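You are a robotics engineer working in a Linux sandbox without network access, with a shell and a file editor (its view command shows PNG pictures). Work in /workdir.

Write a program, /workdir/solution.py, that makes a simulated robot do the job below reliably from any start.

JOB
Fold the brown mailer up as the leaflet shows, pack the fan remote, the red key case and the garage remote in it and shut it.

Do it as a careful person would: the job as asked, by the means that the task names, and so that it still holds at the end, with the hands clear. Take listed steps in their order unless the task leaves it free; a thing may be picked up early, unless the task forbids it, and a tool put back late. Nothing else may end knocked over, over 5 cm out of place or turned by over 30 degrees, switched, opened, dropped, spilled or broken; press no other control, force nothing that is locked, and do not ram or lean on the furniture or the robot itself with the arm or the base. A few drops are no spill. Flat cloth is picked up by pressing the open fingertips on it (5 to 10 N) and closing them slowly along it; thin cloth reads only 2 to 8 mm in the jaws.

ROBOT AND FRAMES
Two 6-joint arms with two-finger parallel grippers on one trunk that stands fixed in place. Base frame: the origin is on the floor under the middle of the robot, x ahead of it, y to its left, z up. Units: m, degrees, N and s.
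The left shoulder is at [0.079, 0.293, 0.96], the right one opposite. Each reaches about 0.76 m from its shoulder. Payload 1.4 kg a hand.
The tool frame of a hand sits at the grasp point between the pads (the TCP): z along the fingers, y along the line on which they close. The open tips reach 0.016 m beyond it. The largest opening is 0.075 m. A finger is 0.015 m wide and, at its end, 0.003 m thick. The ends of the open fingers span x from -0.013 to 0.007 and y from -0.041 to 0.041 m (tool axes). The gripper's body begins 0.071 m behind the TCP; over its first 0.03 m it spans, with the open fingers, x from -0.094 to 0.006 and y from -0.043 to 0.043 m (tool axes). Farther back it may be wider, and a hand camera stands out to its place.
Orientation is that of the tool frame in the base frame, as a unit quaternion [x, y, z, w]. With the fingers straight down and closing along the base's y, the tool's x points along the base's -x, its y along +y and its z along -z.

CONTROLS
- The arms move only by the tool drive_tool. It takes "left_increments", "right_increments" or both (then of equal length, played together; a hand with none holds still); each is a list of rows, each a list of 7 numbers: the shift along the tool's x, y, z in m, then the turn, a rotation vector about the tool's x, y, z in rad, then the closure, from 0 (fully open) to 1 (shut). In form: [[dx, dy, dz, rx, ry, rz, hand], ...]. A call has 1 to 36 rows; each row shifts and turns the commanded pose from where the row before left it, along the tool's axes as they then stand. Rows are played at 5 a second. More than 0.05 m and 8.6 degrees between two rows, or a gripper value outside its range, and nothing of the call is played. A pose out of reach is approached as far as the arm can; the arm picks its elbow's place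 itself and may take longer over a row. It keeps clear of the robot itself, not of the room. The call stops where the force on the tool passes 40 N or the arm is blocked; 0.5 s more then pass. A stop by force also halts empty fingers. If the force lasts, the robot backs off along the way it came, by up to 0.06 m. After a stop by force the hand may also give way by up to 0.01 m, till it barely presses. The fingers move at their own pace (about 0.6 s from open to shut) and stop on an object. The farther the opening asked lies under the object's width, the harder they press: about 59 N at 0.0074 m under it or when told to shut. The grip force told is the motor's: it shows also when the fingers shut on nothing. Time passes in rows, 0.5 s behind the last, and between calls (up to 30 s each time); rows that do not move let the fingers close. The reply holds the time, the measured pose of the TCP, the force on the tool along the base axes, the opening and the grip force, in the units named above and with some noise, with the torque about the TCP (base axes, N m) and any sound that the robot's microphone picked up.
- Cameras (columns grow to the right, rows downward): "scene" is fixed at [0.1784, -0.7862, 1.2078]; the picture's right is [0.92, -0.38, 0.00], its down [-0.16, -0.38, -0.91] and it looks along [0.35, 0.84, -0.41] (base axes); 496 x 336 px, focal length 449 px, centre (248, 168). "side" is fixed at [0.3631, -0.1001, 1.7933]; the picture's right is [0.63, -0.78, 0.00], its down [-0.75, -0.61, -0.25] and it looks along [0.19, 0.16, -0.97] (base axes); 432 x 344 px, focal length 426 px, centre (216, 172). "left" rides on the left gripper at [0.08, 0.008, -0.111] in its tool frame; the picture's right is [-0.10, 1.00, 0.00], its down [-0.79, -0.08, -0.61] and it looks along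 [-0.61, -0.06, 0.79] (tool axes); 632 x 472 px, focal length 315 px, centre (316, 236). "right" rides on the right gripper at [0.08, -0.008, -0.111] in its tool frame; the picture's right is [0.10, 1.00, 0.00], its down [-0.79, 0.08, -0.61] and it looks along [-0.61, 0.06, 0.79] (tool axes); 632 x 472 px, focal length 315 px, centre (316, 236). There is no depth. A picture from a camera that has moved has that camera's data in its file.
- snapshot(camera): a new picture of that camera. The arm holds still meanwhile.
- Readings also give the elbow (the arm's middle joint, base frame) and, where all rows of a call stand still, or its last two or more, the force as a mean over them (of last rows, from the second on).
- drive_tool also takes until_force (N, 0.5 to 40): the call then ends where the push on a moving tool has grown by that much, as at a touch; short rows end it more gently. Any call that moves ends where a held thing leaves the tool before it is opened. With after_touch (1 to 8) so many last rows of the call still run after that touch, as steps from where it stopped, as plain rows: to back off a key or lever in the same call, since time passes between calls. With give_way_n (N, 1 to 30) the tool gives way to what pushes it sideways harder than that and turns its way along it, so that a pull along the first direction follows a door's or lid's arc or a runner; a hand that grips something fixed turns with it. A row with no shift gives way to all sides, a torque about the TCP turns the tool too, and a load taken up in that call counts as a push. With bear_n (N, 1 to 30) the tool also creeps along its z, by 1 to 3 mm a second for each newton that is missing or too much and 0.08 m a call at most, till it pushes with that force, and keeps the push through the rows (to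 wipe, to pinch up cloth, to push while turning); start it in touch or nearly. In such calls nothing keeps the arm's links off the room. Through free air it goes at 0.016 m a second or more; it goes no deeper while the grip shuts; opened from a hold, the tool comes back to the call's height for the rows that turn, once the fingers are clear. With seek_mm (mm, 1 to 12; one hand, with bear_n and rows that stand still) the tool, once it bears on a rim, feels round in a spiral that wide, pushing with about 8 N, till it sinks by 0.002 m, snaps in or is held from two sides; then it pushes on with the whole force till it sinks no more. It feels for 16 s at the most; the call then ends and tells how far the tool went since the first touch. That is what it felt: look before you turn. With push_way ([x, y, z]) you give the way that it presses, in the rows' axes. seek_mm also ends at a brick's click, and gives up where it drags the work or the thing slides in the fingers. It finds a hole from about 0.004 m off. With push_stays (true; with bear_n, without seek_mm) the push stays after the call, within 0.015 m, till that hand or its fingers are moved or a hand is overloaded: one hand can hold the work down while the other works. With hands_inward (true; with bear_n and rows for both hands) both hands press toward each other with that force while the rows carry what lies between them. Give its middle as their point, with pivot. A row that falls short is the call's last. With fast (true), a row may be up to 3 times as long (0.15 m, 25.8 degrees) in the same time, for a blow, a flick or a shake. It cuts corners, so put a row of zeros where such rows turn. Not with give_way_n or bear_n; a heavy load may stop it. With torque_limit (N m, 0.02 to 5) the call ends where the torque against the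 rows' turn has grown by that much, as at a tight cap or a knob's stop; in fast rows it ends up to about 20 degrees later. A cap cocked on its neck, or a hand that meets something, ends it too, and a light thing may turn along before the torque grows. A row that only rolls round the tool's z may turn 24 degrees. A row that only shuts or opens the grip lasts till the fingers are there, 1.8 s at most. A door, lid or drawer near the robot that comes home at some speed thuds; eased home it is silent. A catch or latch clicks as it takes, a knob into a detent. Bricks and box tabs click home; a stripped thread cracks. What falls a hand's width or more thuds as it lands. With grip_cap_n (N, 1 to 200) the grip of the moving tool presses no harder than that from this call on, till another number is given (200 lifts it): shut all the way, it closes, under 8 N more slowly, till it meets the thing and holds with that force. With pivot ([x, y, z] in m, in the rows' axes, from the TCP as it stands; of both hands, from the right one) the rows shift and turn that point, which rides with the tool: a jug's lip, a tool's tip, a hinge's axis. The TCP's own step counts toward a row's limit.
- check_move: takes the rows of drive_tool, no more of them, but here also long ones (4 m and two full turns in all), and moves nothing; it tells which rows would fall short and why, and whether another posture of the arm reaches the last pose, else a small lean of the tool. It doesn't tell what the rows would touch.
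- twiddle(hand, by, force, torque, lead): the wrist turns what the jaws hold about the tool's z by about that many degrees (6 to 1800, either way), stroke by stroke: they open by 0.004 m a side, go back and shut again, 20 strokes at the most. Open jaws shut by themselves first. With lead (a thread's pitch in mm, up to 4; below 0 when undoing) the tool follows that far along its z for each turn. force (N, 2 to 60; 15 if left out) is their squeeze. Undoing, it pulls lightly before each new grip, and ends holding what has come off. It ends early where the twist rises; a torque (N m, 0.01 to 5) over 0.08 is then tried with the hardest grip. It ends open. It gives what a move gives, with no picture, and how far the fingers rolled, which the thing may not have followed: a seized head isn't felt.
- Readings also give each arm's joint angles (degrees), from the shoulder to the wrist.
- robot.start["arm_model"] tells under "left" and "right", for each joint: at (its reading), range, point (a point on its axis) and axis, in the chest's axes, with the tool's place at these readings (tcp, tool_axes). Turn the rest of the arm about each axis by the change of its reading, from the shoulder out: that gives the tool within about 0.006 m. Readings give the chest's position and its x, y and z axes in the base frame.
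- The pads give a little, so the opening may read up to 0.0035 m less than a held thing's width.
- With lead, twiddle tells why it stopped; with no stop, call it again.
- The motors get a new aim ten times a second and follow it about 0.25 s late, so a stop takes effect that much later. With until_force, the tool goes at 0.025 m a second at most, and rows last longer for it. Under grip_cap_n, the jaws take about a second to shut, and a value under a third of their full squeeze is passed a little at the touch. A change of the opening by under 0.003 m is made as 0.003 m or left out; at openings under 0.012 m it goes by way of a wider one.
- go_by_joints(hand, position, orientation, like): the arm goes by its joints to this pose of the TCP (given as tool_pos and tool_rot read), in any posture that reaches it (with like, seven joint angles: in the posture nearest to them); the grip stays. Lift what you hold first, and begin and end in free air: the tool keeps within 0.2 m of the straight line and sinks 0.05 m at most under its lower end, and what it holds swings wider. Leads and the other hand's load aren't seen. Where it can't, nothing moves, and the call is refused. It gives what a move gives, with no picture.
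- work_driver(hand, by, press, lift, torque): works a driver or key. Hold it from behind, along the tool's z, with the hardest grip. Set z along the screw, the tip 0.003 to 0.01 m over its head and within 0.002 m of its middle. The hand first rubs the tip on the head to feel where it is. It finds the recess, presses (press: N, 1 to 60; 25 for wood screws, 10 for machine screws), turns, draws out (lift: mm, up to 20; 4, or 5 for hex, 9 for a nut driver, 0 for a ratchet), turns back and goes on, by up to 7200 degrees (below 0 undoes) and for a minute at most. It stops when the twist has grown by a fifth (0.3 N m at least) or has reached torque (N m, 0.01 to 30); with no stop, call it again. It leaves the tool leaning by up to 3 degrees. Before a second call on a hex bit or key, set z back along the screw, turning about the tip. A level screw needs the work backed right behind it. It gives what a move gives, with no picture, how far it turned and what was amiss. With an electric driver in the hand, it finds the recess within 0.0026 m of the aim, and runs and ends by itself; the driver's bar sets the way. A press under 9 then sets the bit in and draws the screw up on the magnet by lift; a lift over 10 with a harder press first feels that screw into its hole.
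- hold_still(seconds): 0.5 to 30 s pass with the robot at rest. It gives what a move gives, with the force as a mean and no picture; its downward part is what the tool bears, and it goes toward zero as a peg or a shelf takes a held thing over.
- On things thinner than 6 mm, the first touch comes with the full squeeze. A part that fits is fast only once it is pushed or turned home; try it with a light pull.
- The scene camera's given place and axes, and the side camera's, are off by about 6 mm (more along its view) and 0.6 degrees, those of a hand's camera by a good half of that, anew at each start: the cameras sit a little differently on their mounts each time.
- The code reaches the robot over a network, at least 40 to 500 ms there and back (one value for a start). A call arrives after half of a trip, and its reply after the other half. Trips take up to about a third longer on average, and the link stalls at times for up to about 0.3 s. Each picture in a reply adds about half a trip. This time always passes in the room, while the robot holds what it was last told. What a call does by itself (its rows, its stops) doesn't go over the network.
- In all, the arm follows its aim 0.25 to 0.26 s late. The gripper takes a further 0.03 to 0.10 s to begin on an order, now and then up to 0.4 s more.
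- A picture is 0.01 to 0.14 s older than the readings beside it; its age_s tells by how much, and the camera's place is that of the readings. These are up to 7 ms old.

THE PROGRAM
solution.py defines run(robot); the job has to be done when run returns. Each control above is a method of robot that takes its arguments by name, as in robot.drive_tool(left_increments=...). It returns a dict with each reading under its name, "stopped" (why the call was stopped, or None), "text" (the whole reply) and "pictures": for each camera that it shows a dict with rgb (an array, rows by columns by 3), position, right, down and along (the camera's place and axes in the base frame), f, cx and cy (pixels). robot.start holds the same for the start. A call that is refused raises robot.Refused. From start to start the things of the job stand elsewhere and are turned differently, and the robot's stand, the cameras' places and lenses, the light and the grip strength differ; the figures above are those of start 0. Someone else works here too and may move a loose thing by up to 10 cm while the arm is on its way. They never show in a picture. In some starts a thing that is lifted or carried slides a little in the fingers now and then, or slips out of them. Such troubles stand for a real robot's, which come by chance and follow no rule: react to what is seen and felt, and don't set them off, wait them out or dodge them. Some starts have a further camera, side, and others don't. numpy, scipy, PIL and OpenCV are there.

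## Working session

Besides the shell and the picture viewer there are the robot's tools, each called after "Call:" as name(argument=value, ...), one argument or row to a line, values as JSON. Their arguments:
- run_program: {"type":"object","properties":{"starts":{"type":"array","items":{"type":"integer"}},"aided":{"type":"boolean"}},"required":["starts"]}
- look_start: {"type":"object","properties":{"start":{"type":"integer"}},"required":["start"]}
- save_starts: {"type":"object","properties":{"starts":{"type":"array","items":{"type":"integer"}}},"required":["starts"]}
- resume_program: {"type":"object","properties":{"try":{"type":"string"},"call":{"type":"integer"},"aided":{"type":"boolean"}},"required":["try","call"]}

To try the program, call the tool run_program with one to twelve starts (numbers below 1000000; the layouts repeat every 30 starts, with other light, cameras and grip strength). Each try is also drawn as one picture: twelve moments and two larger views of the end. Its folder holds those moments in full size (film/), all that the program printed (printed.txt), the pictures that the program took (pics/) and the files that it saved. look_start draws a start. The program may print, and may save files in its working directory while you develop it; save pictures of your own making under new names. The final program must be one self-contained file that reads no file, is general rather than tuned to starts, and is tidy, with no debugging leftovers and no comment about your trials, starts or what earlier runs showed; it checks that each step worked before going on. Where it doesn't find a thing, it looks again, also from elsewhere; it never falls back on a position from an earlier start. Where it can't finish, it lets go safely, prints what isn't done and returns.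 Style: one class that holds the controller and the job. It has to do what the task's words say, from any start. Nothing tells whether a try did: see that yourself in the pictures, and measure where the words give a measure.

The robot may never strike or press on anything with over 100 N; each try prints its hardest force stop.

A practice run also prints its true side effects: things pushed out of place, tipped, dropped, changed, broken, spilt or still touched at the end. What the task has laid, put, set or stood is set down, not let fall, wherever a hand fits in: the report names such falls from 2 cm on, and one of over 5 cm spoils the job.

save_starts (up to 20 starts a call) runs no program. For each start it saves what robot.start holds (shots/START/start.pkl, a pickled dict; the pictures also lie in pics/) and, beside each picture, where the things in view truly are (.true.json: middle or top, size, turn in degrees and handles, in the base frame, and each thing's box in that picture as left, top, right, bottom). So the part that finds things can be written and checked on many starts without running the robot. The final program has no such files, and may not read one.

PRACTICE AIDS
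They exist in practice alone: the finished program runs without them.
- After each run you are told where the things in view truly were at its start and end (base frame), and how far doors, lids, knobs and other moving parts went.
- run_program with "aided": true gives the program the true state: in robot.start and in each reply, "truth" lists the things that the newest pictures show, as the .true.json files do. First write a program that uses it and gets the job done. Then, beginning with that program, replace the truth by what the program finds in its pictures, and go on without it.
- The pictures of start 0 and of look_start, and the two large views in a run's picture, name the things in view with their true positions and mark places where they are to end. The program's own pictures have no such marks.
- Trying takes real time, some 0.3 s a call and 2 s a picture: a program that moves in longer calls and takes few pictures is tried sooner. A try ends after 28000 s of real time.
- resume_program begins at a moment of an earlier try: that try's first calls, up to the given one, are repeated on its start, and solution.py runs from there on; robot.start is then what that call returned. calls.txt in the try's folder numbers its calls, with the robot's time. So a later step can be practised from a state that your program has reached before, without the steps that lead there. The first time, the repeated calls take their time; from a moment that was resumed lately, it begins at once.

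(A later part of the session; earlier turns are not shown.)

Call:
resume_program(
  try="076_start23",
  call=351,
  aided=true,
)

```text
start 23: the program ran to its end; ended at 609 s after 89 calls; force stops 0; side effects: parcel left back ear is still touched; parcel left front ear is still touched; picture: runs/086_start23/film.png
truly, at the start (base frame, m): brown mailer middle [0.328, -0.022, 0.741], turned -85.0 degrees; fan remote middle [0.474, 0.376, 0.748], turned -97.0 degrees; brown mailer inside top [0.332, -0.021, 0.743], turned -85.0 degrees; red key case middle [0.285, -0.339, 0.748], turned -145.0 degrees; garage remote middle [0.281, 0.281, 0.748], turned 52.0 degrees; brown mailer front wall middle [0.238, -0.03, 0.741], turned to 0.0 degrees (shut 90.0, open 0.0); brown mailer left inner wall middle [0.311, 0.172, 0.741], turned to 0.0 degrees (shut 90.0, open 0.0); brown mailer right front ear middle [0.249, -0.145, 0.741], turned to -0.0 degrees (shut 90.0, open 0.0); brown mailer left wall top middle [0.314, 0.138, 0.741], turned to 0.0 degrees (shut 90.0, open 0.0); brown mailer right outer wall middle [0.339, -0.146, 0.741], turned to -0.0 degrees (shut 90.0, open 0.0); brown mailer left outer wall middle [0.317, 0.103, 0.741], turned to -0.0 degrees (shut 90.0, open 0.0); brown mailer right wall top middle [0.342, -0.181, 0.741], turned to 0.0 degrees (shut 90.0, open 0.0); brown mailer left back ear middle [0.406, 0.102, 0.741], turned to 0.0 degrees (shut 90.0, open 0.0); brown mailer left front ear middle [0.229, 0.086, 0.741], turned to -0.0 degrees (shut 90.0, open 0.0); brown mailer right inner wall middle [0.345, -0.215, 0.741], turned to 0.0 degrees (shut 90.0, open 0.0); brown mailer back wall middle [0.418, -0.014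, 0.741], turned to -0.0 degrees (shut 90.0, open 0.0)
truly, at the end (base frame, m): brown mailer middle [0.383, 0.011, 0.741], turned -89.0 degrees; fan remote middle [0.474, 0.376, 0.748], turned -97.0 degrees; brown mailer inside top [0.387, 0.011, 0.743], turned -89.0 degrees; red key case middle [0.285, -0.339, 0.748], turned -145.0 degrees; garage remote middle [0.281, 0.281, 0.748], turned 52.0 degrees; brown mailer left back ear middle [0.416, 0.102, 0.773], turned to 88.5 degrees (shut 90.0, open 0.0); brown mailer left front ear middle [0.349, 0.104, 0.772], turned to 81.1 degrees (shut 90.0, open 0.0); brown mailer left outer wall middle [0.382, 0.136, 0.742], turned to 0.0 degrees (shut 90.0, open 0.0); brown mailer left wall top middle [0.381, 0.171, 0.742], turned to 0.2 degrees (shut 90.0, open 0.0); brown mailer right wall top middle [0.384, -0.079, 0.805], turned to 85.2 degrees (shut 90.0, open 0.0); brown mailer left lid wing middle [0.446, 0.117, 0.862], turned to 0.2 degrees (shut 90.0, open 0.0); brown mailer right lid wing middle [0.447, -0.094, 0.863], turned to 5.7 degrees (shut 90.0, open 0.0); brown mailer back wall middle [0.444, 0.012, 0.773], turned to 87.4 degrees (shut 90.0, open 0.0); brown mailer right front ear middle [0.352, -0.08, 0.772], turned to 89.5 degrees (shut 90.0, open 0.0); brown mailer left inner wall middle [0.381, 0.205, 0.742], turned to 0.1 degrees (shut 90.0, open 0.0); brown mailer right outer wall middle [0.384, -0.083, 0.773], turned to 89.6 degrees (shut 90.0, open 0.0)
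truly, parts that move: brown mailer front wall turns from 90 (shut) to 0 (open) degrees: 0 at the start, 0 to 90.2 on the way, 90.2 at the end; brown mailer left inner wall turns from 90 (shut) to 0 (open) degrees: 0 at the start, 0 to 0.1 on the way, 0.1 at the end; brown mailer right front ear turns from 90 (shut) to 0 (open) degrees: -0 at the start, -0 to 91.8 on the way, 89.5 at the end; brown mailer left wall top turns from 90 (shut) to 0 (open) degrees: 0 at the start, 0 to 0.2 on the way, 0.2 at the end; brown mailer right outer wall turns from 90 (shut) to 0 (open) degrees: -0 at the start, -0 to 90.5 on the way, 89.6 at the end; brown mailer left outer wall turns from 90 (shut) to 0 (open) degrees: -0 at the start, -0 to 0.1 on the way, 0 at the end; brown mailer right wall top turns from 90 (shut) to 0 (open) degrees: 0 at the start, -0.1 to 90.4 on the way, 85.2 at the end; brown mailer left back ear turns from 90 (shut) to 0 (open) degrees: 0 at the start, 0 to 88.9 on the way, 88.5 at the end
ok drag:2 lift_back:3 raise_back:3 lift_front:2 | last [('roll_side', -1)]
```

```bash
cd /workdir && cut -c1-170 runs/086_start23/trace.txt | sed 's/other\[[^]]*\]//; s/ tilt 0//' | tail -34
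```

```text
  360 . grips 2.3 2.7
  368 [4] t569 q338 [378.   6.] -1 *FW90 *BW88 LFE82 LBE89 RI20 | err [0.7 0.3] 0.1
== braced call 368 t 569.0 real 54
  371 . [7] r tip[  6 -194  92] e[-2 -1 -4] r[-0 1 -0] F[ 0 -1 3] w49.8 :  d[-1. -0.] -0
  374 . [9] r tip[ 28 -174  62] e[-0 1 -2] r[-0 0 0] F[-0 -1 1] w49.8 :  d[-1. -0.] -0
  377 . [11] r tip[ 24 -106  63] e[ -4 -6 -11] r[-1 2 -0] F[-2 -4 -1] w55.6 : RBE90 RO90 RT9 RI28 d[-1. -0.] -0
  380 . [13] r tip[ 26 -103  61] e[ -2 -10 -11] r[-2 1 -1] F[-2 -6 -2] w58.6 : RBE90 RO90 RT19 RI36 d[0. 1.] 1
  383 . [15] r tip[ 27 -80 66] e[-2 3 -0] r[0 0 1] F[-0 -1 -0] w55.9 : RBE90 RO90 RT25 RI47 d[0. 1.] 1
  386 . [17] r tip[ 27 -75 59] e[-1 1 -0] r[0 0 1] F[-4 -4 3] w50.2 : RBE90 RO90 RT40 RI55 d[0. 1.] 1
  389 . [19] r tip[ 28 -74 46] e[ 0 1 -1] r[-0 0 1] F[-1 -5 3] w44.3 : RBE90 RO90 RT60 RI60 d[0. 1.] 1
  392 . [21] r tip[ 29 -77 34] e[1 2 0] r[-0 -0 1] F[-2 -4 3] w35.1 : RBE90 RO90 RT78 RI65 d[0. 1.] 1
  395 . [23] r tip[ 29 -82 24] e[1 4 1] r[ 1 -0 0] F[-2 -4 6] w23.7 : RBE90 RO90 RT90 RI72 d[0. 1.] 1
  397 . [25] 260 r tip[ 29 -82 24] e[1 4 1] r[ 1 -0 0] F[-2 -4 6] w23.7 : RBE90 RO90 RT90 RI72 d[0. 1.] 1
  400 . [27] r tip[ 31 -84 21] e[4 9 6] r[ 2 -1 -0] F[-3 -5 7] w27.1 : RBE91 RO90 RT88 RI75 d[1. 1.] 1
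  403 . [29] r tip[ 32 -89 22] e[5 3 6] r[ 1 -1 -1] F[-3 -8 10] w12.6 : RBE90 RO90 RT71 RI109 d[1. 3.] 2
  405 . [31] squeezed 12.6: RBE90 RO90 RT71 RI109 d[1. 3.] 2
  408 . [33] r tip[ 31 -90 21] e[4 2 6] r[ 1 -1 -1] F[ -3 -10 20] w12.6 : RBE90 RO90 RT71 RI109 d[1. 3.] 2
  411 . [35] r tip[ 25 -91 11] e[-2 3 -5] r[ 2 0 -0] F[-2 -8 17] w18.3 : RBE91 RO90 RT69 RI110 d[1. 3.] 2
  411 stroke 1 r tip[ 25 -91 11] e[-2 3 -5] r[ 2 0 -0] F[-2 -8 17] w18.3 
  ! 412 heard: click, click
  414 . [37] r tip[ 25 -93  9] e[-2 2 -8] r[ 1 0 -0] F[-1 -6 18] w21.6 : RBE90 RO90 RT85 RI96 d[1. 4.] 2
  414 stroke 2 r tip[ 25 -93  9] e[-2 2 -8] r[ 1 0 -0] F[-1 -6 18] w21.6 
  WARN 415 HANDS 11 ('w2', 'w2')
  417 . [39] r tip[ 26 -94  9] e[-1 2 -9] r[ 1 -0 -1] F[-2 -7 20] w25.4 : RBE90 RO90 RT86 RI94 d[1. 4.] 2
  417 stroke 3 r tip[ 26 -94  9] e[-1 2 -9] r[ 1 -0 -1] F[-2 -7 20] w25.4 
  419 . [41] seated: RBE90 RO90 RT86 RI94 d[1. 4.] 2
  422 . [43] r tip[ 27 -94 15] e[ 0 3 -2] r[ 1 -0 -0] F[ 0 2 -2] w24.8 : RBE90 RO90 RT85 RI94 d[1. 4.] 2
  425 . [45] r tip[ 27 -88 13] e[ 0 3 -1] r[1 0 0] F[1 2 0] w75.0 : RBE90 RO90 RT85 RI94 d[1. 4.] 2
  428 . [47] r tip[ 27 -88 13] e[ 0 3 -1] r[1 0 0] F[ 1 3 -2] w75.0 : RBE90 RO90 RT85 RI94 d[1. 4.] 2
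  431 . [49] r tip[ 27 -88 13] e[ 0 3 -1] r[1 0 0] F[ 2 2 -1] w75.0 : RBE90 RO90 RT85 RI94 d[1. 4.] 2
  434 . [51] r tip[ 27 -88 13] e[ 0 3 -1] r[1 0 0] F[ 1 3 -1] w75.0 : RBE90 RO90 RT85 RI94 d[1. 4.] 2
  437 . [53] r tip[ 2 -90 74] e[ 2 0 -0] r[0 0 0] F[ 4 2 -1] w75.0 : RBE90 RO90 RT85 RI94 d[1. 4.] 2
  440 . [55] r tip[ -13 -110 126] e[ 1 -2 -1] r[ 0 0 -0] F[2 3 1] w75.0 : RO90 RT85 d[1. 4.] 2
== end call 440 t 609.0 real 150
```

```bash
cd /workdir; cat prep.py
```

```text
from see import *

WORKPLACE = frame(position=(390, 0, TABLE))
# Where the left hand goes to look, in the workplace's frame: x, y, z, heading, tilt, lean. The right hand mirrors it.
VIEWPOINTS = [(-70, 230, 170, -45, 10, 0), (-110, 160, 190, -30, 45, 35), (-110, 110, 130, 30, 25, -35),
              (-110, 230, 75, 30, -15, -35), (30, 160, 75, -30, -15, 0), (-40, 180, 75, -115, -15, 35),
              (110, 110, 75, -115, 25, 0), (-40, 160, 75, -90, 45, -35), (-40, 230, 75, -90, 45, 35),
              (110, 230, 75, -60, 45, 35)]
LOOKOUTS = [(-50, 250, 190, 0, 0, 0), (20, 170, 190, 35, 0, 0), (-20, 380, 170, -30, 10, 0)]
# How far an arm may be off: its joints' zeros, its camera's place and axes, its foot's place and lean.
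ARM_SPREAD = np.array([2.3] * 6 + [3.0] * 3 + [0.35] * 3 + [15.0] * 3 + [1.0] * 2)
PACKING_TILTS = (30, 22, 37)
ALL_TILTS = (30, 20, 40, 10, 50, 58, 0, -10)
SLANTS = ((0, 0), (0, 10), (0, -10), (12, 10), (-12, -10), (12, -10), (-12, 10))


def footprint(pose, outlines):
    """The cells of the table's grid that these outlines cover."""
    cells = np.zeros(GRID.shape[:2], np.uint8)
    for outline in outlines:
        corners = apply(pose, np.c_[outline, np.zeros(len(outline))])
        cv2.fillPoly(cells, [np.rint((corners - GRID[0, 0])[:, 1::-1] / CELL).astype(np.int32)], 1)
    return cells > 0


def oblong(x0, x1, y0, y1):
    return [(x0, y0), (x1, y0), (x1, y1), (x0, y1)]


def clearance(cells):
    return CELL * cv2.distanceTransform(cells.astype(np.uint8), cv2.DIST_L2, 5)


class Prep(Eyes):
    # ---- getting to know the arms and the table -------------------------------------------------

    def go_to_look(self, x, y, z, heading, tilt, lean):
        with suppress(RuntimeError):
            self.travel({side: aim_in(WORKPLACE, (x, side * y, z), rz(side * heading) @ rx(side * lean) @ facing(0, tilt), OPEN, point=TIP)
                         for side in SIDES})

    def sight(self, view, radius):
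        """Where a camera truly is, from how it sees the flat blank, and the covariance of that; None if it does not."""
        images, flat = [colours(view, 'mailer')], panel_poses(self.box, {})
        start = inverse(search(BLANK, [view], images, flat, self.box[:3, 3], radius, range(-8, 9, 2), 9)[0]) @ view.pose
        spread = [10, 10, 15, 1, 1, 1] if view.joints is None else [30, 30, 30, 5, 5, 5]
        x, covariance, found = fit(BLANK, [view], images, lambda x: [inverse(start @ nudge(x)) @ flat], spread,
                                   (28, 20, 14, 9, 6, 5, 5))
        self.tell(f'sight {found:.0f} {x}')
        return (start @ nudge(x), covariance) if found > 45 else None

    def fit_arm(self, side, sightings):
        """Set an arm's errors so that they explain where its camera was."""
        foot = frame(position=self.chain[side]['points'][0])
        noise = np.diag([1.2] * 3 + [0.25] * 3) ** 2
        weights = [np.linalg.inv(np.linalg.cholesky(2 * covariance + noise)) for _, _, covariance in sightings]

        def misses(x):
            errors = x * ARM_SPREAD
            self.offset[side], self.lens[HAND[side]] = np.radians(errors[:6]), nudge(errors[6:12])
            self.mount[side] = foot @ nudge(np.r_[errors[12:], 0]) @ inverse(foot)
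            gaps = [inverse(pose) @ self.true_pose(side, joints) @ self.holder[side] @ self.lens[HAND[side]]
                    for joints, pose, _ in sightings]
            return np.concatenate([x] + [weight @ np.r_[gap[:3, 3], np.degrees(rotvec(gap[:3, :3]))]
                                         for weight, gap in zip(weights, gaps)])

        result = misses(least_squares(misses, np.zeros(len(ARM_SPREAD)), loss='soft_l1', f_scale=2.0).x)
        self.aim[side] = self.aim[side]._replace(pose=self.true_pose(side, self.joints[side]))
        return np.sqrt(np.mean(result[len(ARM_SPREAD):] ** 2))

    def calibrate(self):
        """Find the blank, then correct all cameras and both arms on it. Returns the pictures, or None if it failed."""
        self.go_to_look(*VIEWPOINTS[0])
        views = [self.view(camera) for camera in self.fixed]
        self.box = self.find('mailer', views[-1:], frame(position=(430, 0, TABLE)), 280)[0]
        for camera, view in zip(self.fixed, views):
            sighting = self.sight(view, 45)
            if sighting is None:
                return None
            self.lens[camera] = self.lens[camera] @ inverse(view.pose) @ sighting[0]
        sightings, misfit, views = {side: [] for side in SIDES}, {}, []
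        for index, viewpoint in enumerate(VIEWPOINTS):
            if index:
                self.go_to_look(*viewpoint)
            for side in SIDES:
                view = self.view(HAND[side])
                sighting = self.sight(view, 54 if len(sightings[side]) < 3 else 27)
                if sighting is not None:
                    views.append(view._replace(pose=sighting[0]))
                    sightings[side].append((view.joints, *sighting))
                    misfit[side] = self.fit_arm(side, sightings[side])
        self.tell(f'misfit {misfit}')
        return views if all(len(sightings[side]) >= 7 and misfit[side] < 1.6 for side in SIDES) else None

    def survey(self):
        """Calibrate, map the table and find the things."""
        for camera, picture in self.robot.start['pictures'].items():
            self.balance(camera, picture['rgb'])
        for _ in range(3):
            earlier = self.calibrate()
            self.go_to_look(*LOOKOUTS[0])
            views = [self.view(camera) for camera in self.lens]
            if earlier and offset_between(self.box, self.find('mailer', views, self.box, 120)[0])[0] < 3:
                break
        else:
            raise RuntimeError('the mailer could not be made out')
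        earlier += [self.view(camera, self.robot.start['pictures'][camera]) for camera in self.fixed]
        tints = [pixels(colours(view, 'mailer'), project(view, apply(inverse(view.pose), GRID))) for view in views + earlier]
        bare = np.any([(tint[..., 1] > 0.6) & (tint[..., 2] > -0.5) for tint in tints], 0)
        bare = cv2.morphologyEx(bare.astype(np.uint8), cv2.MORPH_OPEN, np.ones((4, 4)))
        _, parts, sizes, _ = cv2.connectedComponentsWithStats(bare)
        self.bare = (bare > 0) & (sizes[parts, cv2.CC_STAT_AREA] > 600)
        self.table = cv2.fillConvexPoly(np.zeros_like(bare), cv2.convexHull(cv2.findNonZero(self.bare.astype(np.uint8))), 1) > 0
        self.open_table = clearance(clearance(clearance(~(self.bare | self.covered(self.box, []))) < 35) >= 35) > 10
        for name in THINGS:
            self.seek(name, views + earlier[-len(self.fixed):])
        self.bare |= self.table & (clearance(~self.covered(self.box, THINGS)) < 16)

    def seek(self, name, views=()):
        """Search the whole table for a thing, from one lookout after another."""
        views = list(views)
        for index, lookout in enumerate(LOOKOUTS):
            if index or not views:
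                self.go_to_look(*lookout)
                views += [self.view(camera) for camera in self.lens]
            pose, found = self.find(name, views, frame(position=(480, 0, TABLE)), 500)
            self.tell(f'seek {name} {pose[:2, 3]} {found:.0f}')
            if found > (13 - 3.5 * index) * len(views):
                self.things[name] = pose
                return
        raise RuntimeError(f'the {name} was not found')

    def covered(self, box, names):
        """The cells under the mailer, were it at `box`, and under these things."""
        cells = np.zeros(GRID.shape[:2], bool)
        for pose, (_, _, _, outline) in zip(panel_poses(box, self.angles), PANELS.values()):
            cells |= footprint(pose, [outline])
        for name in names:
            length, width = THINGS[name]
            cells |= footprint(self.things[name], [oblong(-length / 2, length / 2, -width / 2, width / 2)])
        return cells

    # ---- moving the things ----------------------------------------------------------------------

    def mailer_rim(self):
        return placed(panel_poses(self.box, self.angles), BLANK.panel, BLANK.points)

    def grips(self, name, tilts, slants=((0, 0),)):
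        """The ways to take a thing that are within reach, the plainest first: (hand, thing's pose, hand's axes on it)."""
        pose, obstacle = self.things[name], self.mailer_rim()
        near = LEFT if pose[1, 3] > self.box[1, 3] else RIGHT
        for skew, lean in slants:
            for side in (near, -near):
                ends = sorted((pose, pose @ frame(rz(180))), key=lambda end: abs(heading_of(end) + 25 * side))
                for end in ends:
                    for tilt in tilts:
                        hand = rz(skew) @ rx(lean) @ facing(0, tilt)
                        if self.within_reach(side, self.way_to(end, hand), obstacle):
                            yield side, end, hand

    @staticmethod
    def way_to(pose, hand, width=68.0):
        """The aims by which a hand comes to a thing at this pose."""
        grip = aim_in(pose, (0, 0, 5 + 14 * abs(hand[2, 1])), hand, width)
        return [raised(backed(grip, 30), 35), backed(grip, 30), grip]

    def locate(self, name):
        """Look for a thing where it was last, and then everywhere."""
        self.things[name], found = self.find(name, self.views_of(self.things[name][:3, 3]), self.things[name], 120)
        self.tell(f'locate {name} {self.things[name][:2, 3]} {found:.0f}', name)
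        if found < 22:
            self.seek(name)

    def pick(self, name, side, pose, hand):
        """Go to a thing, look whether it still lies there, and lift it a little."""
        way = self.way_to(pose, hand)
        self.travel({side: [raised(way[0], 45), way[0]]}, grip_cap_n=200)
        self.things[name], found = self.find(name, self.views_of(pose[:3, 3]), pose, 120)
        distance, angle = offset_between(pose, self.things[name])
        angle = (angle + 90) % 180 - 90
        self.tell(f'hover {name} {found:.0f} {distance:.1f} {angle:.1f}', name)
        if found < 22 or distance > 12 or abs(angle) > 12:
            raise RuntimeError(f'the {name} is not where it was')
        way = self.way_to(frame(pose[:3, :3] @ rz(angle), self.things[name][:3, 3]), hand)
        self.move({side: way[1:]}, step=12)
        self.settle(side)
        self.move({side: [way[2]._replace(width=0)] * 6}, grip_cap_n=25)
        if abs(self.read_width(side) - THINGS[name][1]) > 6:
            raise RuntimeError(f'the fingers missed the {name}')
        self.taken_from[side] = self.aim[side]
        self.carry(side, [raised(self.aim[side], 26)], 12)

    def carry(self, side, aims, step=25.0):
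        """Move what a hand holds, as long as it holds it."""
        for aim in aims:
            self.move({side: aim}, step)
            if self.read_width(side) < 30:
                self.taken_from.pop(side)
                raise RuntimeError('a thing slipped out of the fingers')

    def set_down(self, side, aim):
        """Lower what the hand holds to the aim, let go and back off."""
        self.carry(side, [raised(aim, 18)], 12)
        self.settle(side)
        opened = aim._replace(width=self.read_width(side) + 7)
        self.move({side: [aim, aim._replace(force=-3 * UP)]}, step=5)
        self.move({side: [opened] * 3})
        self.taken_from.pop(side)
        self.move({side: [backed(opened, 25), raised(backed(opened, 40), 70)]}, step=10)

    def spots(self, name, side, blocked):
        """Free places for a thing that suit this hand, the handiest first."""
        foot = self.chain[side]['points'][0]
        others = self.covered(self.box, [other for other in self.things if other != name])
        room = clearance((clearance(self.bare) > 8) & ~blocked & (clearance(~others) > 15))
        places = GRID[::2, ::2][room[::2, ::2] > 28]
        costs = np.abs(np.linalg.norm((places - foot)[:, :2], axis=1) - 420) + 0.4 * np.linalg.norm(places - self.things[name][:3, 3], axis=1)
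        for place in places[np.argsort(costs)]:
            outward = np.degrees(np.arctan2(*(place - foot)[1::-1]))
            for swing in (0, 30, -30):
                pose = frame(rz(outward + swing), place)
                if on_map(room, apply(pose, [(-26, 0, 0), (26, 0, 0)])).min() > 28:
                    yield pose
                    break

    def put_aside(self, name):
        """Move a thing to a free place, if possible one from which it can be packed."""
        blocked = self.room_needed() < 14
        for side, pose, hand in islice(self.grips(name, ALL_TILTS, SLANTS), 6):
            spots = [spot for spot in islice(self.spots(name, side, blocked), 0, 240, 6) if self.within_reach(side, self.way_to(spot, hand))]
            if spots:
                break
        else:
            raise RuntimeError(f'there is no way to move the {name}')
        spot = next((spot for spot in spots if self.within_reach(side, self.way_to(spot, facing(0, PACKING_TILTS[0])))), spots[0])
        self.tell(f'aside {name} {HAND[side]} {pose[:2, 3]} {heading_of(pose):.0f} -> {spot[:2, 3]} {heading_of(spot):.0f}')
        self.pick(name, side, pose, hand)
        aim = self.way_to(spot, hand, 0)[2]
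        self.carry(side, [raised(aim, 26)])
        self.set_down(side, aim)
        self.things[name] = spot

    def park(self):
        """Bring both hands up and out of the way, to where they see the mailer."""
        self.travel({side: [raised(self.aim[side], max(0, 130 - self.where(side)[2])),
                            aim_in(WORKPLACE, (-60, side * 230, 170), facing(-45 * side, 10), OPEN)] for side in SIDES}, grip_cap_n=200)

    def retreat(self):
        """After a mishap: put back what a hand carries, let go of the card and back off."""
        for side in SIDES:
            self.take_over(side)
            with suppress(RuntimeError):
                if side in self.taken_from:
                    here, back = self.aim[side]._replace(width=0), self.taken_from[side]
                    height = max(26, here.pose[2, 3] - back.pose[2, 3], 85 * (np.abs(self.where(side)[:2]).max() < 130))
                    self.carry(side, [raised(here, back.pose[2, 3] + height - here.pose[2, 3]), raised(back, height)])
                    self.set_down(side, back)
            with suppress(RuntimeError):
                opened = self.aim[side]._replace(width=min(OPEN, self.read_width(side) + 16))
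                self.move({side: [opened] * 3 + [backed(opened, 35 * (self.where(side)[2] < 100))]}, step=12)

    # ---- bringing the blank to where the hands can fold it --------------------------------------

    def choose_site(self):
        """Square in front of the robot: the floor on the table, the lid clear of what stands behind it.

        The front wall's edge lies well on the table or well beyond it, so that a finger can get at it.
        """
        strip, x = np.abs(GRID[0, :, 1] + 15) < 70, GRID[:, 0, 0]
        edge = x[self.table[:, strip].all(1).argmax()]
        far = x[((self.bare[:, strip].mean(1) < 0.7) & (x > 600)).argmax()]
        best = min(range(386, 428, 2), key=lambda middle: abs(middle - 398) + 9 * max(0, edge + 62 - middle)
                   + 3 * max(0, middle + 293 - far) + 2 * max(0, 24 - abs(middle - 129 - edge)))
        self.tell(f'edge {edge} far {far} best {best}')
        return frame(position=(best, -15, TABLE))

    def room_needed(self):
        """Each cell's distance from where the mailer will pass on the way to its site and the fingers will work."""
        angle = heading_of(self.box)
        way = [frame(rz(angle), position) for position in np.linspace(self.box[:3, 3], self.site[:3, 3], 12)]
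        way += [self.site @ frame(rz(turned)) for turned in np.linspace(angle, 0, 25)]
        fingers = [oblong(-55, 35, -280, 280), oblong(70, 175, -230, 0), oblong(-175, 0, -140, 0)]
        if ('outer', LEFT) in self.locked:
            fingers = [oblong(-120, 110, -150, 150)]
        return clearance(~np.any([footprint(self.site, fingers)] + [self.covered(box, []) for box in way], 0))

    def in_the_way(self):
        room = self.room_needed()
        return [name for name, (length, width) in THINGS.items() if name not in self.packed
                and room[footprint(self.things[name], [oblong(-length / 2, length / 2, -width / 2, width / 2)])].min(initial=99) < 9]

    def drag(self):
        """Press two fingertips on the blank, slide it to its site and turn it as far as one stroke goes."""
        turned = np.clip(-1.2 * heading_of(self.box), -50, 50)
        middle = apply(self.box, (25, 0, 0))
        stops = [self.box, frame(self.box[:3, :3], self.site[:3, 3])]
        stops += [stops[1] @ frame(rz(angle)) for angle in np.linspace(0, turned, 2 + int(abs(turned) / 10))[1:]]
        paths = {}
        for side in SIDES:
            spot = apply(inverse(self.box), middle + rz(-turned / 2) @ (0, side * 125, 2))
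            if self.angles['back'] > 8:
                spot = np.array([10, side * 135, 2])
            points = [apply(stop, spot) for stop in stops]

            def aim(point, force=(0, 0, 0)):
                reach = point - self.chain[side]['points'][0]
                tilt = np.interp(np.linalg.norm(reach[:2]), [400, 620], [15, 42])
                return aim_in(np.eye(4), point, facing(np.degrees(np.arctan2(reach[1], reach[0])), tilt), 0, force)

            paths[side] = [raised(aim(points[0]), 90), raised(aim(points[0]), 20), aim(points[0]), aim(points[0], -7 * UP)]
                force = 4.5 * (b - a) / max(4, np.linalg.norm(b - a)) - 7 * UP
                paths[side] += [aim(a + 0.1 * (b - a), force), aim(b, force)]
            paths[side] += [paths[side][-1], aim(points[-1]), raised(aim(points[-1]), 50)]
        self.travel({side: path[:2] for side, path in paths.items()}, grip_cap_n=200)
        self.confirm()
        self.move({side: path[2:] for side, path in paths.items()}, step=9)
        self.box = stops[1] @ frame(rz(0.6 * turned))
```

```bash
cd /workdir && cat see.py
```

```text
from core import *

# A picture with its camera's pose; `tint` holds log red/green and blue/green over the table's, and log brightness.
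View = namedtuple('View', 'pose f centre tint joints')
# Flat panels of one thickness: a millimetre map of which lies where, and points along their rims.
Shape = namedtuple('Shape', 'thickness labels panel points normals')
# The rim points that a camera sees: where, the picture's direction across them, and whether a panel lies beyond.
Contour = namedtuple('Contour', 'panel points across backed')


def label_at(labels, points):
    cells = np.clip(points[..., :2] + 300.5, 0, 599).astype(int)
    return labels[cells[..., 0], cells[..., 1]]


def shape(outlines, thickness, spacing):
    labels, rim = np.full((600, 600), -1, np.int8), []
    for index, outline in enumerate(outlines):
        corners = np.array(outline, float)
        cv2.fillPoly(labels, [np.rint(corners[:, ::-1] + 300).astype(np.int32)], index)
        sense = np.sign(cv2.contourArea(corners.astype(np.float32), True))
        for a, b in zip(corners, np.roll(corners, -1, 0)):
            length = np.linalg.norm(b - a)
            count = int(length / spacing + 0.4)
            rim += [(index, *(a + (b - a) * (i + 0.5) / count), thickness / 2, *(sense * (b - a)[::-1] * (1, -1) / length), 0)
                    for i in range(count)]
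    rim = np.array(rim)
    rim = rim[label_at(labels, rim[:, 1:4] + 1.5 * rim[:, 4:]) <= rim[:, 0]]
    return Shape(thickness, labels, rim[:, 0].astype(int), rim[:, 1:4], rim[:, 4:])


def slab(length, width, corner=6.0):
    x, y = length / 2, width / 2
    quarter = [(x, y - corner), (x - corner, y)]
    half = quarter + [(-a, b) for a, b in quarter[::-1]]
    return shape([half + [(a, -b) for a, b in half[::-1]]], 17.0, 5.0)


BLANK = shape([panel[3] for panel in PANELS.values()], CARD, 8.0)
SAGGING = ('front', 'back', ('outer', LEFT), ('outer', RIGHT))
THINGS = {'red key case': (82, 42), 'fan remote': (88, 40), 'garage remote': (72, 40)}
CELL = 5
GRID = np.dstack([*np.meshgrid(np.arange(100, 900, CELL), np.arange(-600, 600, CELL), indexing='ij'),
                  np.full((160, 240), TABLE)])
SHAPES = {'mailer': BLANK, **{name: slab(*size) for name, size in THINGS.items()}}


def ramp(values, low, high):
    return np.clip((values - low) / (high - low), 0, 1)


def colours(view, name):
    """For each pixel: how much it looks like this thing, how much like what the thing lies on, and its brightness."""
    red, blue, light = np.moveaxis(view.tint, 2, 0)
    warmth, purple = ramp(2.53 * red - 1.62 * blue, 0.2, 0.8), 0.54 * red + 0.84 * blue
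    foreign, dark = ramp(purple, 0.04, 0.12), ramp(light, -0.7, -1.2)
    if name == 'mailer':
        own, ground = warmth * ramp(red, 0.8, 0.6) * ramp(purple, 0.2, 0.1), (1 - warmth) * (1 - foreign) * (1 - dark)
    elif name == 'red key case':
        own, ground = ramp(purple, 0.08, 0.22) * ramp(red, 0.2, 0.35), ramp(purple, 0.16, 0.06) * (1 - dark)
    else:
        if name == 'fan remote':
            foreign = ramp(purple + 0.15 * np.maximum(light, 0), 0.04, 0.11)
            own = foreign * ramp(light, -0.6, -0.2)
        else:
            own = np.maximum(dark, foreign * ramp(light, 0.1, -0.2))
        own, ground = own * ramp(red, 0.4, 0.25), (1 - foreign) * (1 - dark)
    return np.dstack([own, ground, light]).astype(np.float32)


def project(view, points):
    return view.centre + view.f * points[..., :2] / np.maximum(points[..., 2:], 1)


def pixels(image, places):
    return cv2.remap(image, places.astype(np.float32), None, cv2.INTER_LINEAR)


def placed(poses, panel, points):
    return np.einsum('nij,nj->ni', poses[panel, :3, :3], points) + poses[panel, :3, 3]


def nearest_panel(body, poses, rays):
    """Which panel each of a camera's rays meets first, or -1."""
    eyes = -np.einsum('pji,pj->pi', poses[:, :3, :3], poses[:, :3, 3])
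    ways = rays @ poses[:, :3, :3]
    depth = (body.thickness / 2 - eyes[:, 2:]) / (ways[..., 2] + 1e-9)
    hit = (label_at(body.labels, eyes[:, None] + depth[..., None] * ways) == np.arange(len(poses))[:, None]) & (depth > 0)
    return np.where(hit.any(0), np.where(hit, depth, np.inf).argmin(0), -1)


def contour(body, poses):
    """The rim of a body whose panels have these poses in a camera's frame."""
    points, axes = placed(poses, body.panel, body.points), poses[body.panel, :3, :3]
    outward = np.einsum('nij,nj->ni', axes, body.normals)
    across = np.cross(points, np.cross(axes[:, :, 2], outward))
    across *= np.sign(np.sum(across * outward, 1))[:, None] / (np.linalg.norm(across, axis=1)[:, None] + 1e-9)
    inside, outside = np.split(nearest_panel(body, poses, np.r_[points - 2 * across, points + 2 * across]), 2)
    seen = (inside == body.panel) & (outside != body.panel) & (points[:, 2] > 60)
    bent = np.sum(axes[:, :, 2] * poses[outside, :3, 2], 1) < 0.97
    lift = np.sum((points - poses[outside, :3, 3]) * poses[outside, :3, 2], 1) - body.thickness / 2
    seen &= (outside < 0) | bent | (np.abs(lift) > 6)
    rim = body.points + np.outer(np.sign(np.sum(across * axes[:, :, 2], 1)), (0, 0, body.thickness / 2))
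    across = across[seen, :2]
    return Contour(body.panel[seen], rim[seen], across / np.linalg.norm(across, axis=1)[:, None], outside[seen] >= 0)


def evidence(image, rim, places, reach):
    """How much the picture looks like the rim at these places, judged `reach` pixels to either side of them."""
    step = reach[:, None] * rim.across
    (own, ground, light), (beyond, ground_beyond, light_beyond) = (
        np.moveaxis(pixels(image, places + sign * step), 2, 0) for sign in (-1, 1))
    shade = beyond * np.tanh(np.abs(light - light_beyond) / 0.25)
    edge = np.where(rim.backed, 0.9 * shade - 0.2 * beyond - 0.5 * ground_beyond,
                    0.5 + 0.5 * ground_beyond + 0.6 * shade - beyond)
    return own * edge - ground


def score(body, views, images, poses, reach, shifts=np.zeros((1, 3))):
    """The evidence for a body with these panel poses, for each of the shifts; `reach` in millimetres."""
    total = np.zeros(len(shifts))
    for view, image in zip(views, images):
        local = inverse(view.pose) @ poses
        rim = contour(body, local)
        if len(rim.panel):
            points = placed(local, rim.panel, rim.points)
            places = project(view, points + (shifts @ view.pose[:3, :3])[:, None])
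            total += evidence(image, rim, places, np.maximum(1.3, reach * view.f / points[:, 2])).sum(1)
    return total


def on_map(cells, points):
    index = np.clip(np.rint((points - GRID[0, 0])[..., :2] / CELL).astype(int), 0, np.array(cells.shape) - 1)
    return cells[index[..., 0], index[..., 1]]


def search(body, views, images, poses, centre, radius, turns, step, allowed=None):
    """The best of the body's places on a grid, as a move in the table's plane; `turns` are about `centre`."""
    line = step * np.arange(-(radius // step), radius // step + 1)
    shifts = np.array([(x, y, 0) for x in line for y in line])
    if allowed is not None:
        shifts = shifts[on_map(allowed, centre + shifts) | ~shifts.any(1)]
    moves = [frame(position=centre) @ frame(rz(angle)) @ frame(position=-centre) for angle in turns]
    scores = np.array([score(body, views, images, move @ poses, 0.8 * step, shifts) for move in moves])
    best = np.unravel_index(scores.argmax(), scores.shape)
    return frame(position=shifts[best[1]]) @ moves[best[0]], scores[best]


def fit(body, views, images, model, spread, reaches, start=None):
    """Draw a body's rims onto the pictures' edges.

    `model` gives, for deviations of the given spread, the panels' poses in each camera's frame.
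    Returns the deviations, their covariance, and how much of the rim was found less what speaks against it.
    """
    x = np.zeros(len(spread)) if start is None else start
    for reach in reaches:
        poses, nudged = model(x), [model(x + 0.01 * unit) for unit in np.eye(len(x))]
        normal, gradient, found = np.diag(1 / np.square(spread)), -x / np.square(spread), 0.0
        for index, (view, image) in enumerate(zip(views, images)):
            rim = contour(body, poses[index])
            if not len(rim.panel):
                continue
            points = placed(poses[index], rim.panel, rim.points)
            places, scale = project(view, points), view.f / points[:, 2]
            offsets = np.linspace(-1, 1, 21)[:, None] * np.maximum(3, reach * scale)
            strength = evidence(image, rim, places + offsets[..., None] * rim.across, np.maximum(1.3, 0.2 * reach * scale))
            weights = np.maximum(strength - 0.15, 0) ** 2 * np.hanning(23)[1:-1, None]
            miss = (weights * offsets).sum(0) / (weights.sum(0) + 1e-9) / scale
            trust = np.sqrt(weights.max(0)) / (1 + (3 * miss / reach) ** 2) / 4
            slopes = np.array([np.sum((project(view, placed(other[index], rim.panel, rim.points)) - places) * rim.across, 1)
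                               for other in nudged]) / (0.01 * scale)
            normal, gradient = normal + (slopes * trust) @ slopes.T, gradient + (slopes * trust) @ miss
            found += max(0, strength[8:13].max(0).sum())
        x = x + np.linalg.solve(normal, gradient)
    return x, np.linalg.inv(normal), found


def nudge(x):
    """A move by three lengths and a rotation vector in degrees."""
    return frame(spin(np.radians(x[3:6])), x[:3])


def slide(x):
    """A move in the table's plane: x, y and a turn."""
    return frame(rz(x[2]), (x[0], x[1], 0))


def heading_of(pose):
    return np.degrees(np.arctan2(pose[1, 0], pose[0, 0]))


def camera_pose(picture):
    axes = np.c_[picture['right'], picture['down'], picture['along']]
    return frame(Rotation.from_matrix(axes).as_matrix(), 1000 * np.array(picture['position']))


def panel_poses(box, angles):
    return box @ np.array(list(folded(angles).values()))


def offset_between(a, b):
    """How far b lies from a on the table, and by what angle it is turned."""
    return np.linalg.norm(b[:2, 3] - a[:2, 3]), heading_of(inverse(a) @ b)


class Eyes(Core):
    def __init__(self, robot):
        super().__init__(robot)
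        cameras = robot.start['pictures']
        self.fixed = [camera for camera in cameras if camera not in HAND.values()]
        self.holder = {side: inverse(self.read_pose(side)) @ camera_pose(cameras[HAND[side]]) for side in SIDES}
        self.lens = {camera: np.eye(4) for camera in cameras}
        self.casts = {}
        self.things = {}
        self.locked = set()

    # ---- seeing ---------------------------------------------------------------------------------

    def balance(self, camera, rgb):
        """A picture's tint, balanced on the table and the card as this camera has shown them so far."""
        logs = np.log(cv2.GaussianBlur(rgb.astype(np.float32), (0, 0), 0.7) + 8)
        tint = np.dstack([logs[..., 0] - logs[..., 1], logs[..., 2] - logs[..., 1], logs.mean(2)])
        lit = tint[tint[..., 2] > np.log(80)][::3]
        counts = cv2.GaussianBlur(np.histogram2d(*lit[:, :2].T, bins=120, range=[(-0.6, 0.6)] * 2)[0], (0, 0), 2)
        self.casts[camera] = self.casts.get(camera, 0) + np.sqrt(counts[:-28, 18:] * counts[28:, :-18])
        cast = np.array(np.unravel_index(self.casts[camera].argmax(), self.casts[camera].shape)) / 100 - (0.595, 0.415)
        table = lit[np.linalg.norm(lit[:, :2] - cast, axis=1) < 0.05, 2]
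        return (tint - (*cast, np.median(table) if len(table) > 200 else np.log(170))).astype(np.float32)

    def view(self, camera, picture=None):
        picture = picture or self.robot.snapshot(camera=camera)['pictures'][camera]
        pose, joints = camera_pose(picture), None
        for side in SIDES:
            if camera == HAND[side]:
                joints = self.solve(side, pose @ inverse(self.holder[side]), self.read_joints(side))[0]
                pose = self.true_pose(side, joints) @ self.holder[side]
        return View(pose @ self.lens[camera], picture['f'], np.array([picture['cx'], picture['cy']]) - 0.5,
                    self.balance(camera, picture['rgb']), joints)

    def views_of(self, point):
        """New pictures from the fixed cameras and from each hand that looks toward the point."""
        seen = {side: apply(inverse(self.true_pose(side) @ self.holder[side]), point) for side in SIDES}
        hands = [HAND[side] for side, (x, y, z) in seen.items() if 120 < z < 600 and abs(x) < z and abs(y) < 0.75 * z]
        return [self.view(camera) for camera in self.fixed + hands]

    def find(self, name, views, pose, radius):
        """Where a flat-lying thing is within `radius` of `pose`, and how much of its rim shows there."""
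        body, images = SHAPES[name], [colours(view, name) for view in views]
        if name == 'mailer':
            panels, rounds = panel_poses(np.eye(4), {}), [(radius, range(0, 360, 10), 20), (21, range(-6, 7, 2), 7)]
        else:
            panels, rounds = np.eye(4)[None], [(radius, range(0, 180, 20), 9, self.open_table), (12, range(-15, 16, 5), 4)]
        for grid in rounds:
            pose = search(body, views, images, pose @ panels, pose[:3, 3], *grid)[0] @ pose
        x, _, found = fit(body, views, images, lambda x: [inverse(view.pose) @ pose @ slide(x) @ panels for view in views],
                          [20, 20, 10], (12, 8, 6))
        return pose @ slide(x), found

    def follow(self, views, images, box, expected):
        """How well a mailer near this pose and these crease angles can explain the pictures; its pose; its angles."""
        prior = {**self.angles, **expected}
        spread = {name: 25.0 if name in expected else 6.0 if name in SAGGING else 3.0
                  for name in prior if name not in self.locked}
        angles = dict(prior)
        for reach, step, width in ((5, 6, 3.0), (3, 3, 1.5)):
            box = search(BLANK, views, images, panel_poses(box, angles), box[:3, 3], 3 * reach, (-step / 2, 0, step / 2), reach)[0] @ box
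            for name, sigma in spread.items():
                count = width * sigma // step
                angles[name] = max(np.clip(angles[name] + step * np.arange(-count, count + 1), -3, 135), key=lambda angle: score(
                    BLANK, views, images, panel_poses(box, {**angles, name: angle}), reach) - ((angle - prior[name]) / sigma) ** 2)

        def state(x):
            return box @ slide(x), {**prior, **{name: prior[name] + change for name, change in zip(spread, x[3:])}}

        def model(x):
            poses = panel_poses(*state(x))
            return [inverse(view.pose) @ poses for view in views]

        x = fit(BLANK, views, images, model, [10, 10, 4, *spread.values()], (8, 6, 5),
                np.r_[0, 0, 0, [angles[name] - prior[name] for name in spread]])[0]
        return score(BLANK, views, images, panel_poses(*state(x)), 3)[0], *state(x)

    def look(self, *guesses):
        """Bring the mailer's pose and angles up to date; each guess names creases that may have changed much."""
        views, guesses = self.views_of(self.box[:3, 3] + 40 * UP), guesses or [{}]
        images = [colours(view, 'mailer') for view in views]
        best = max((self.follow(views, images, self.box, guess) for guess in guesses), key=lambda result: result[0])
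        for guess in guesses:
            moved = search(BLANK, views, images, panel_poses(self.box, {**self.angles, **guess}), self.box[:3, 3],
                           120, range(-36, 37, 6), 12)[0] @ self.box
            distance, angle = offset_between(best[1], moved)
            if distance > 15 or abs(angle) > 7:
                other = self.follow(views, images, moved, guess)
                best = other if other[0] > best[0] + 0.2 * abs(best[0]) + 10 else best
        distance, angle = offset_between(self.box, best[1])
        if distance > 8 or abs(angle) > 3:
            best = max((self.follow(views, images, best[1], guess) for guess in guesses), key=lambda result: result[0])
        _, self.box, self.angles = best
        return best[0]

    def confirm(self):
        """Make sure that the mailer is still where the hands are heading."""
        box, angles = self.box, self.angles
        self.look()
        distance, angle = offset_between(box, self.box)
        self.angles = angles
        if distance > 7 or abs(angle) > 3:
            raise RuntimeError('the mailer was moved')
        self.box = box
```

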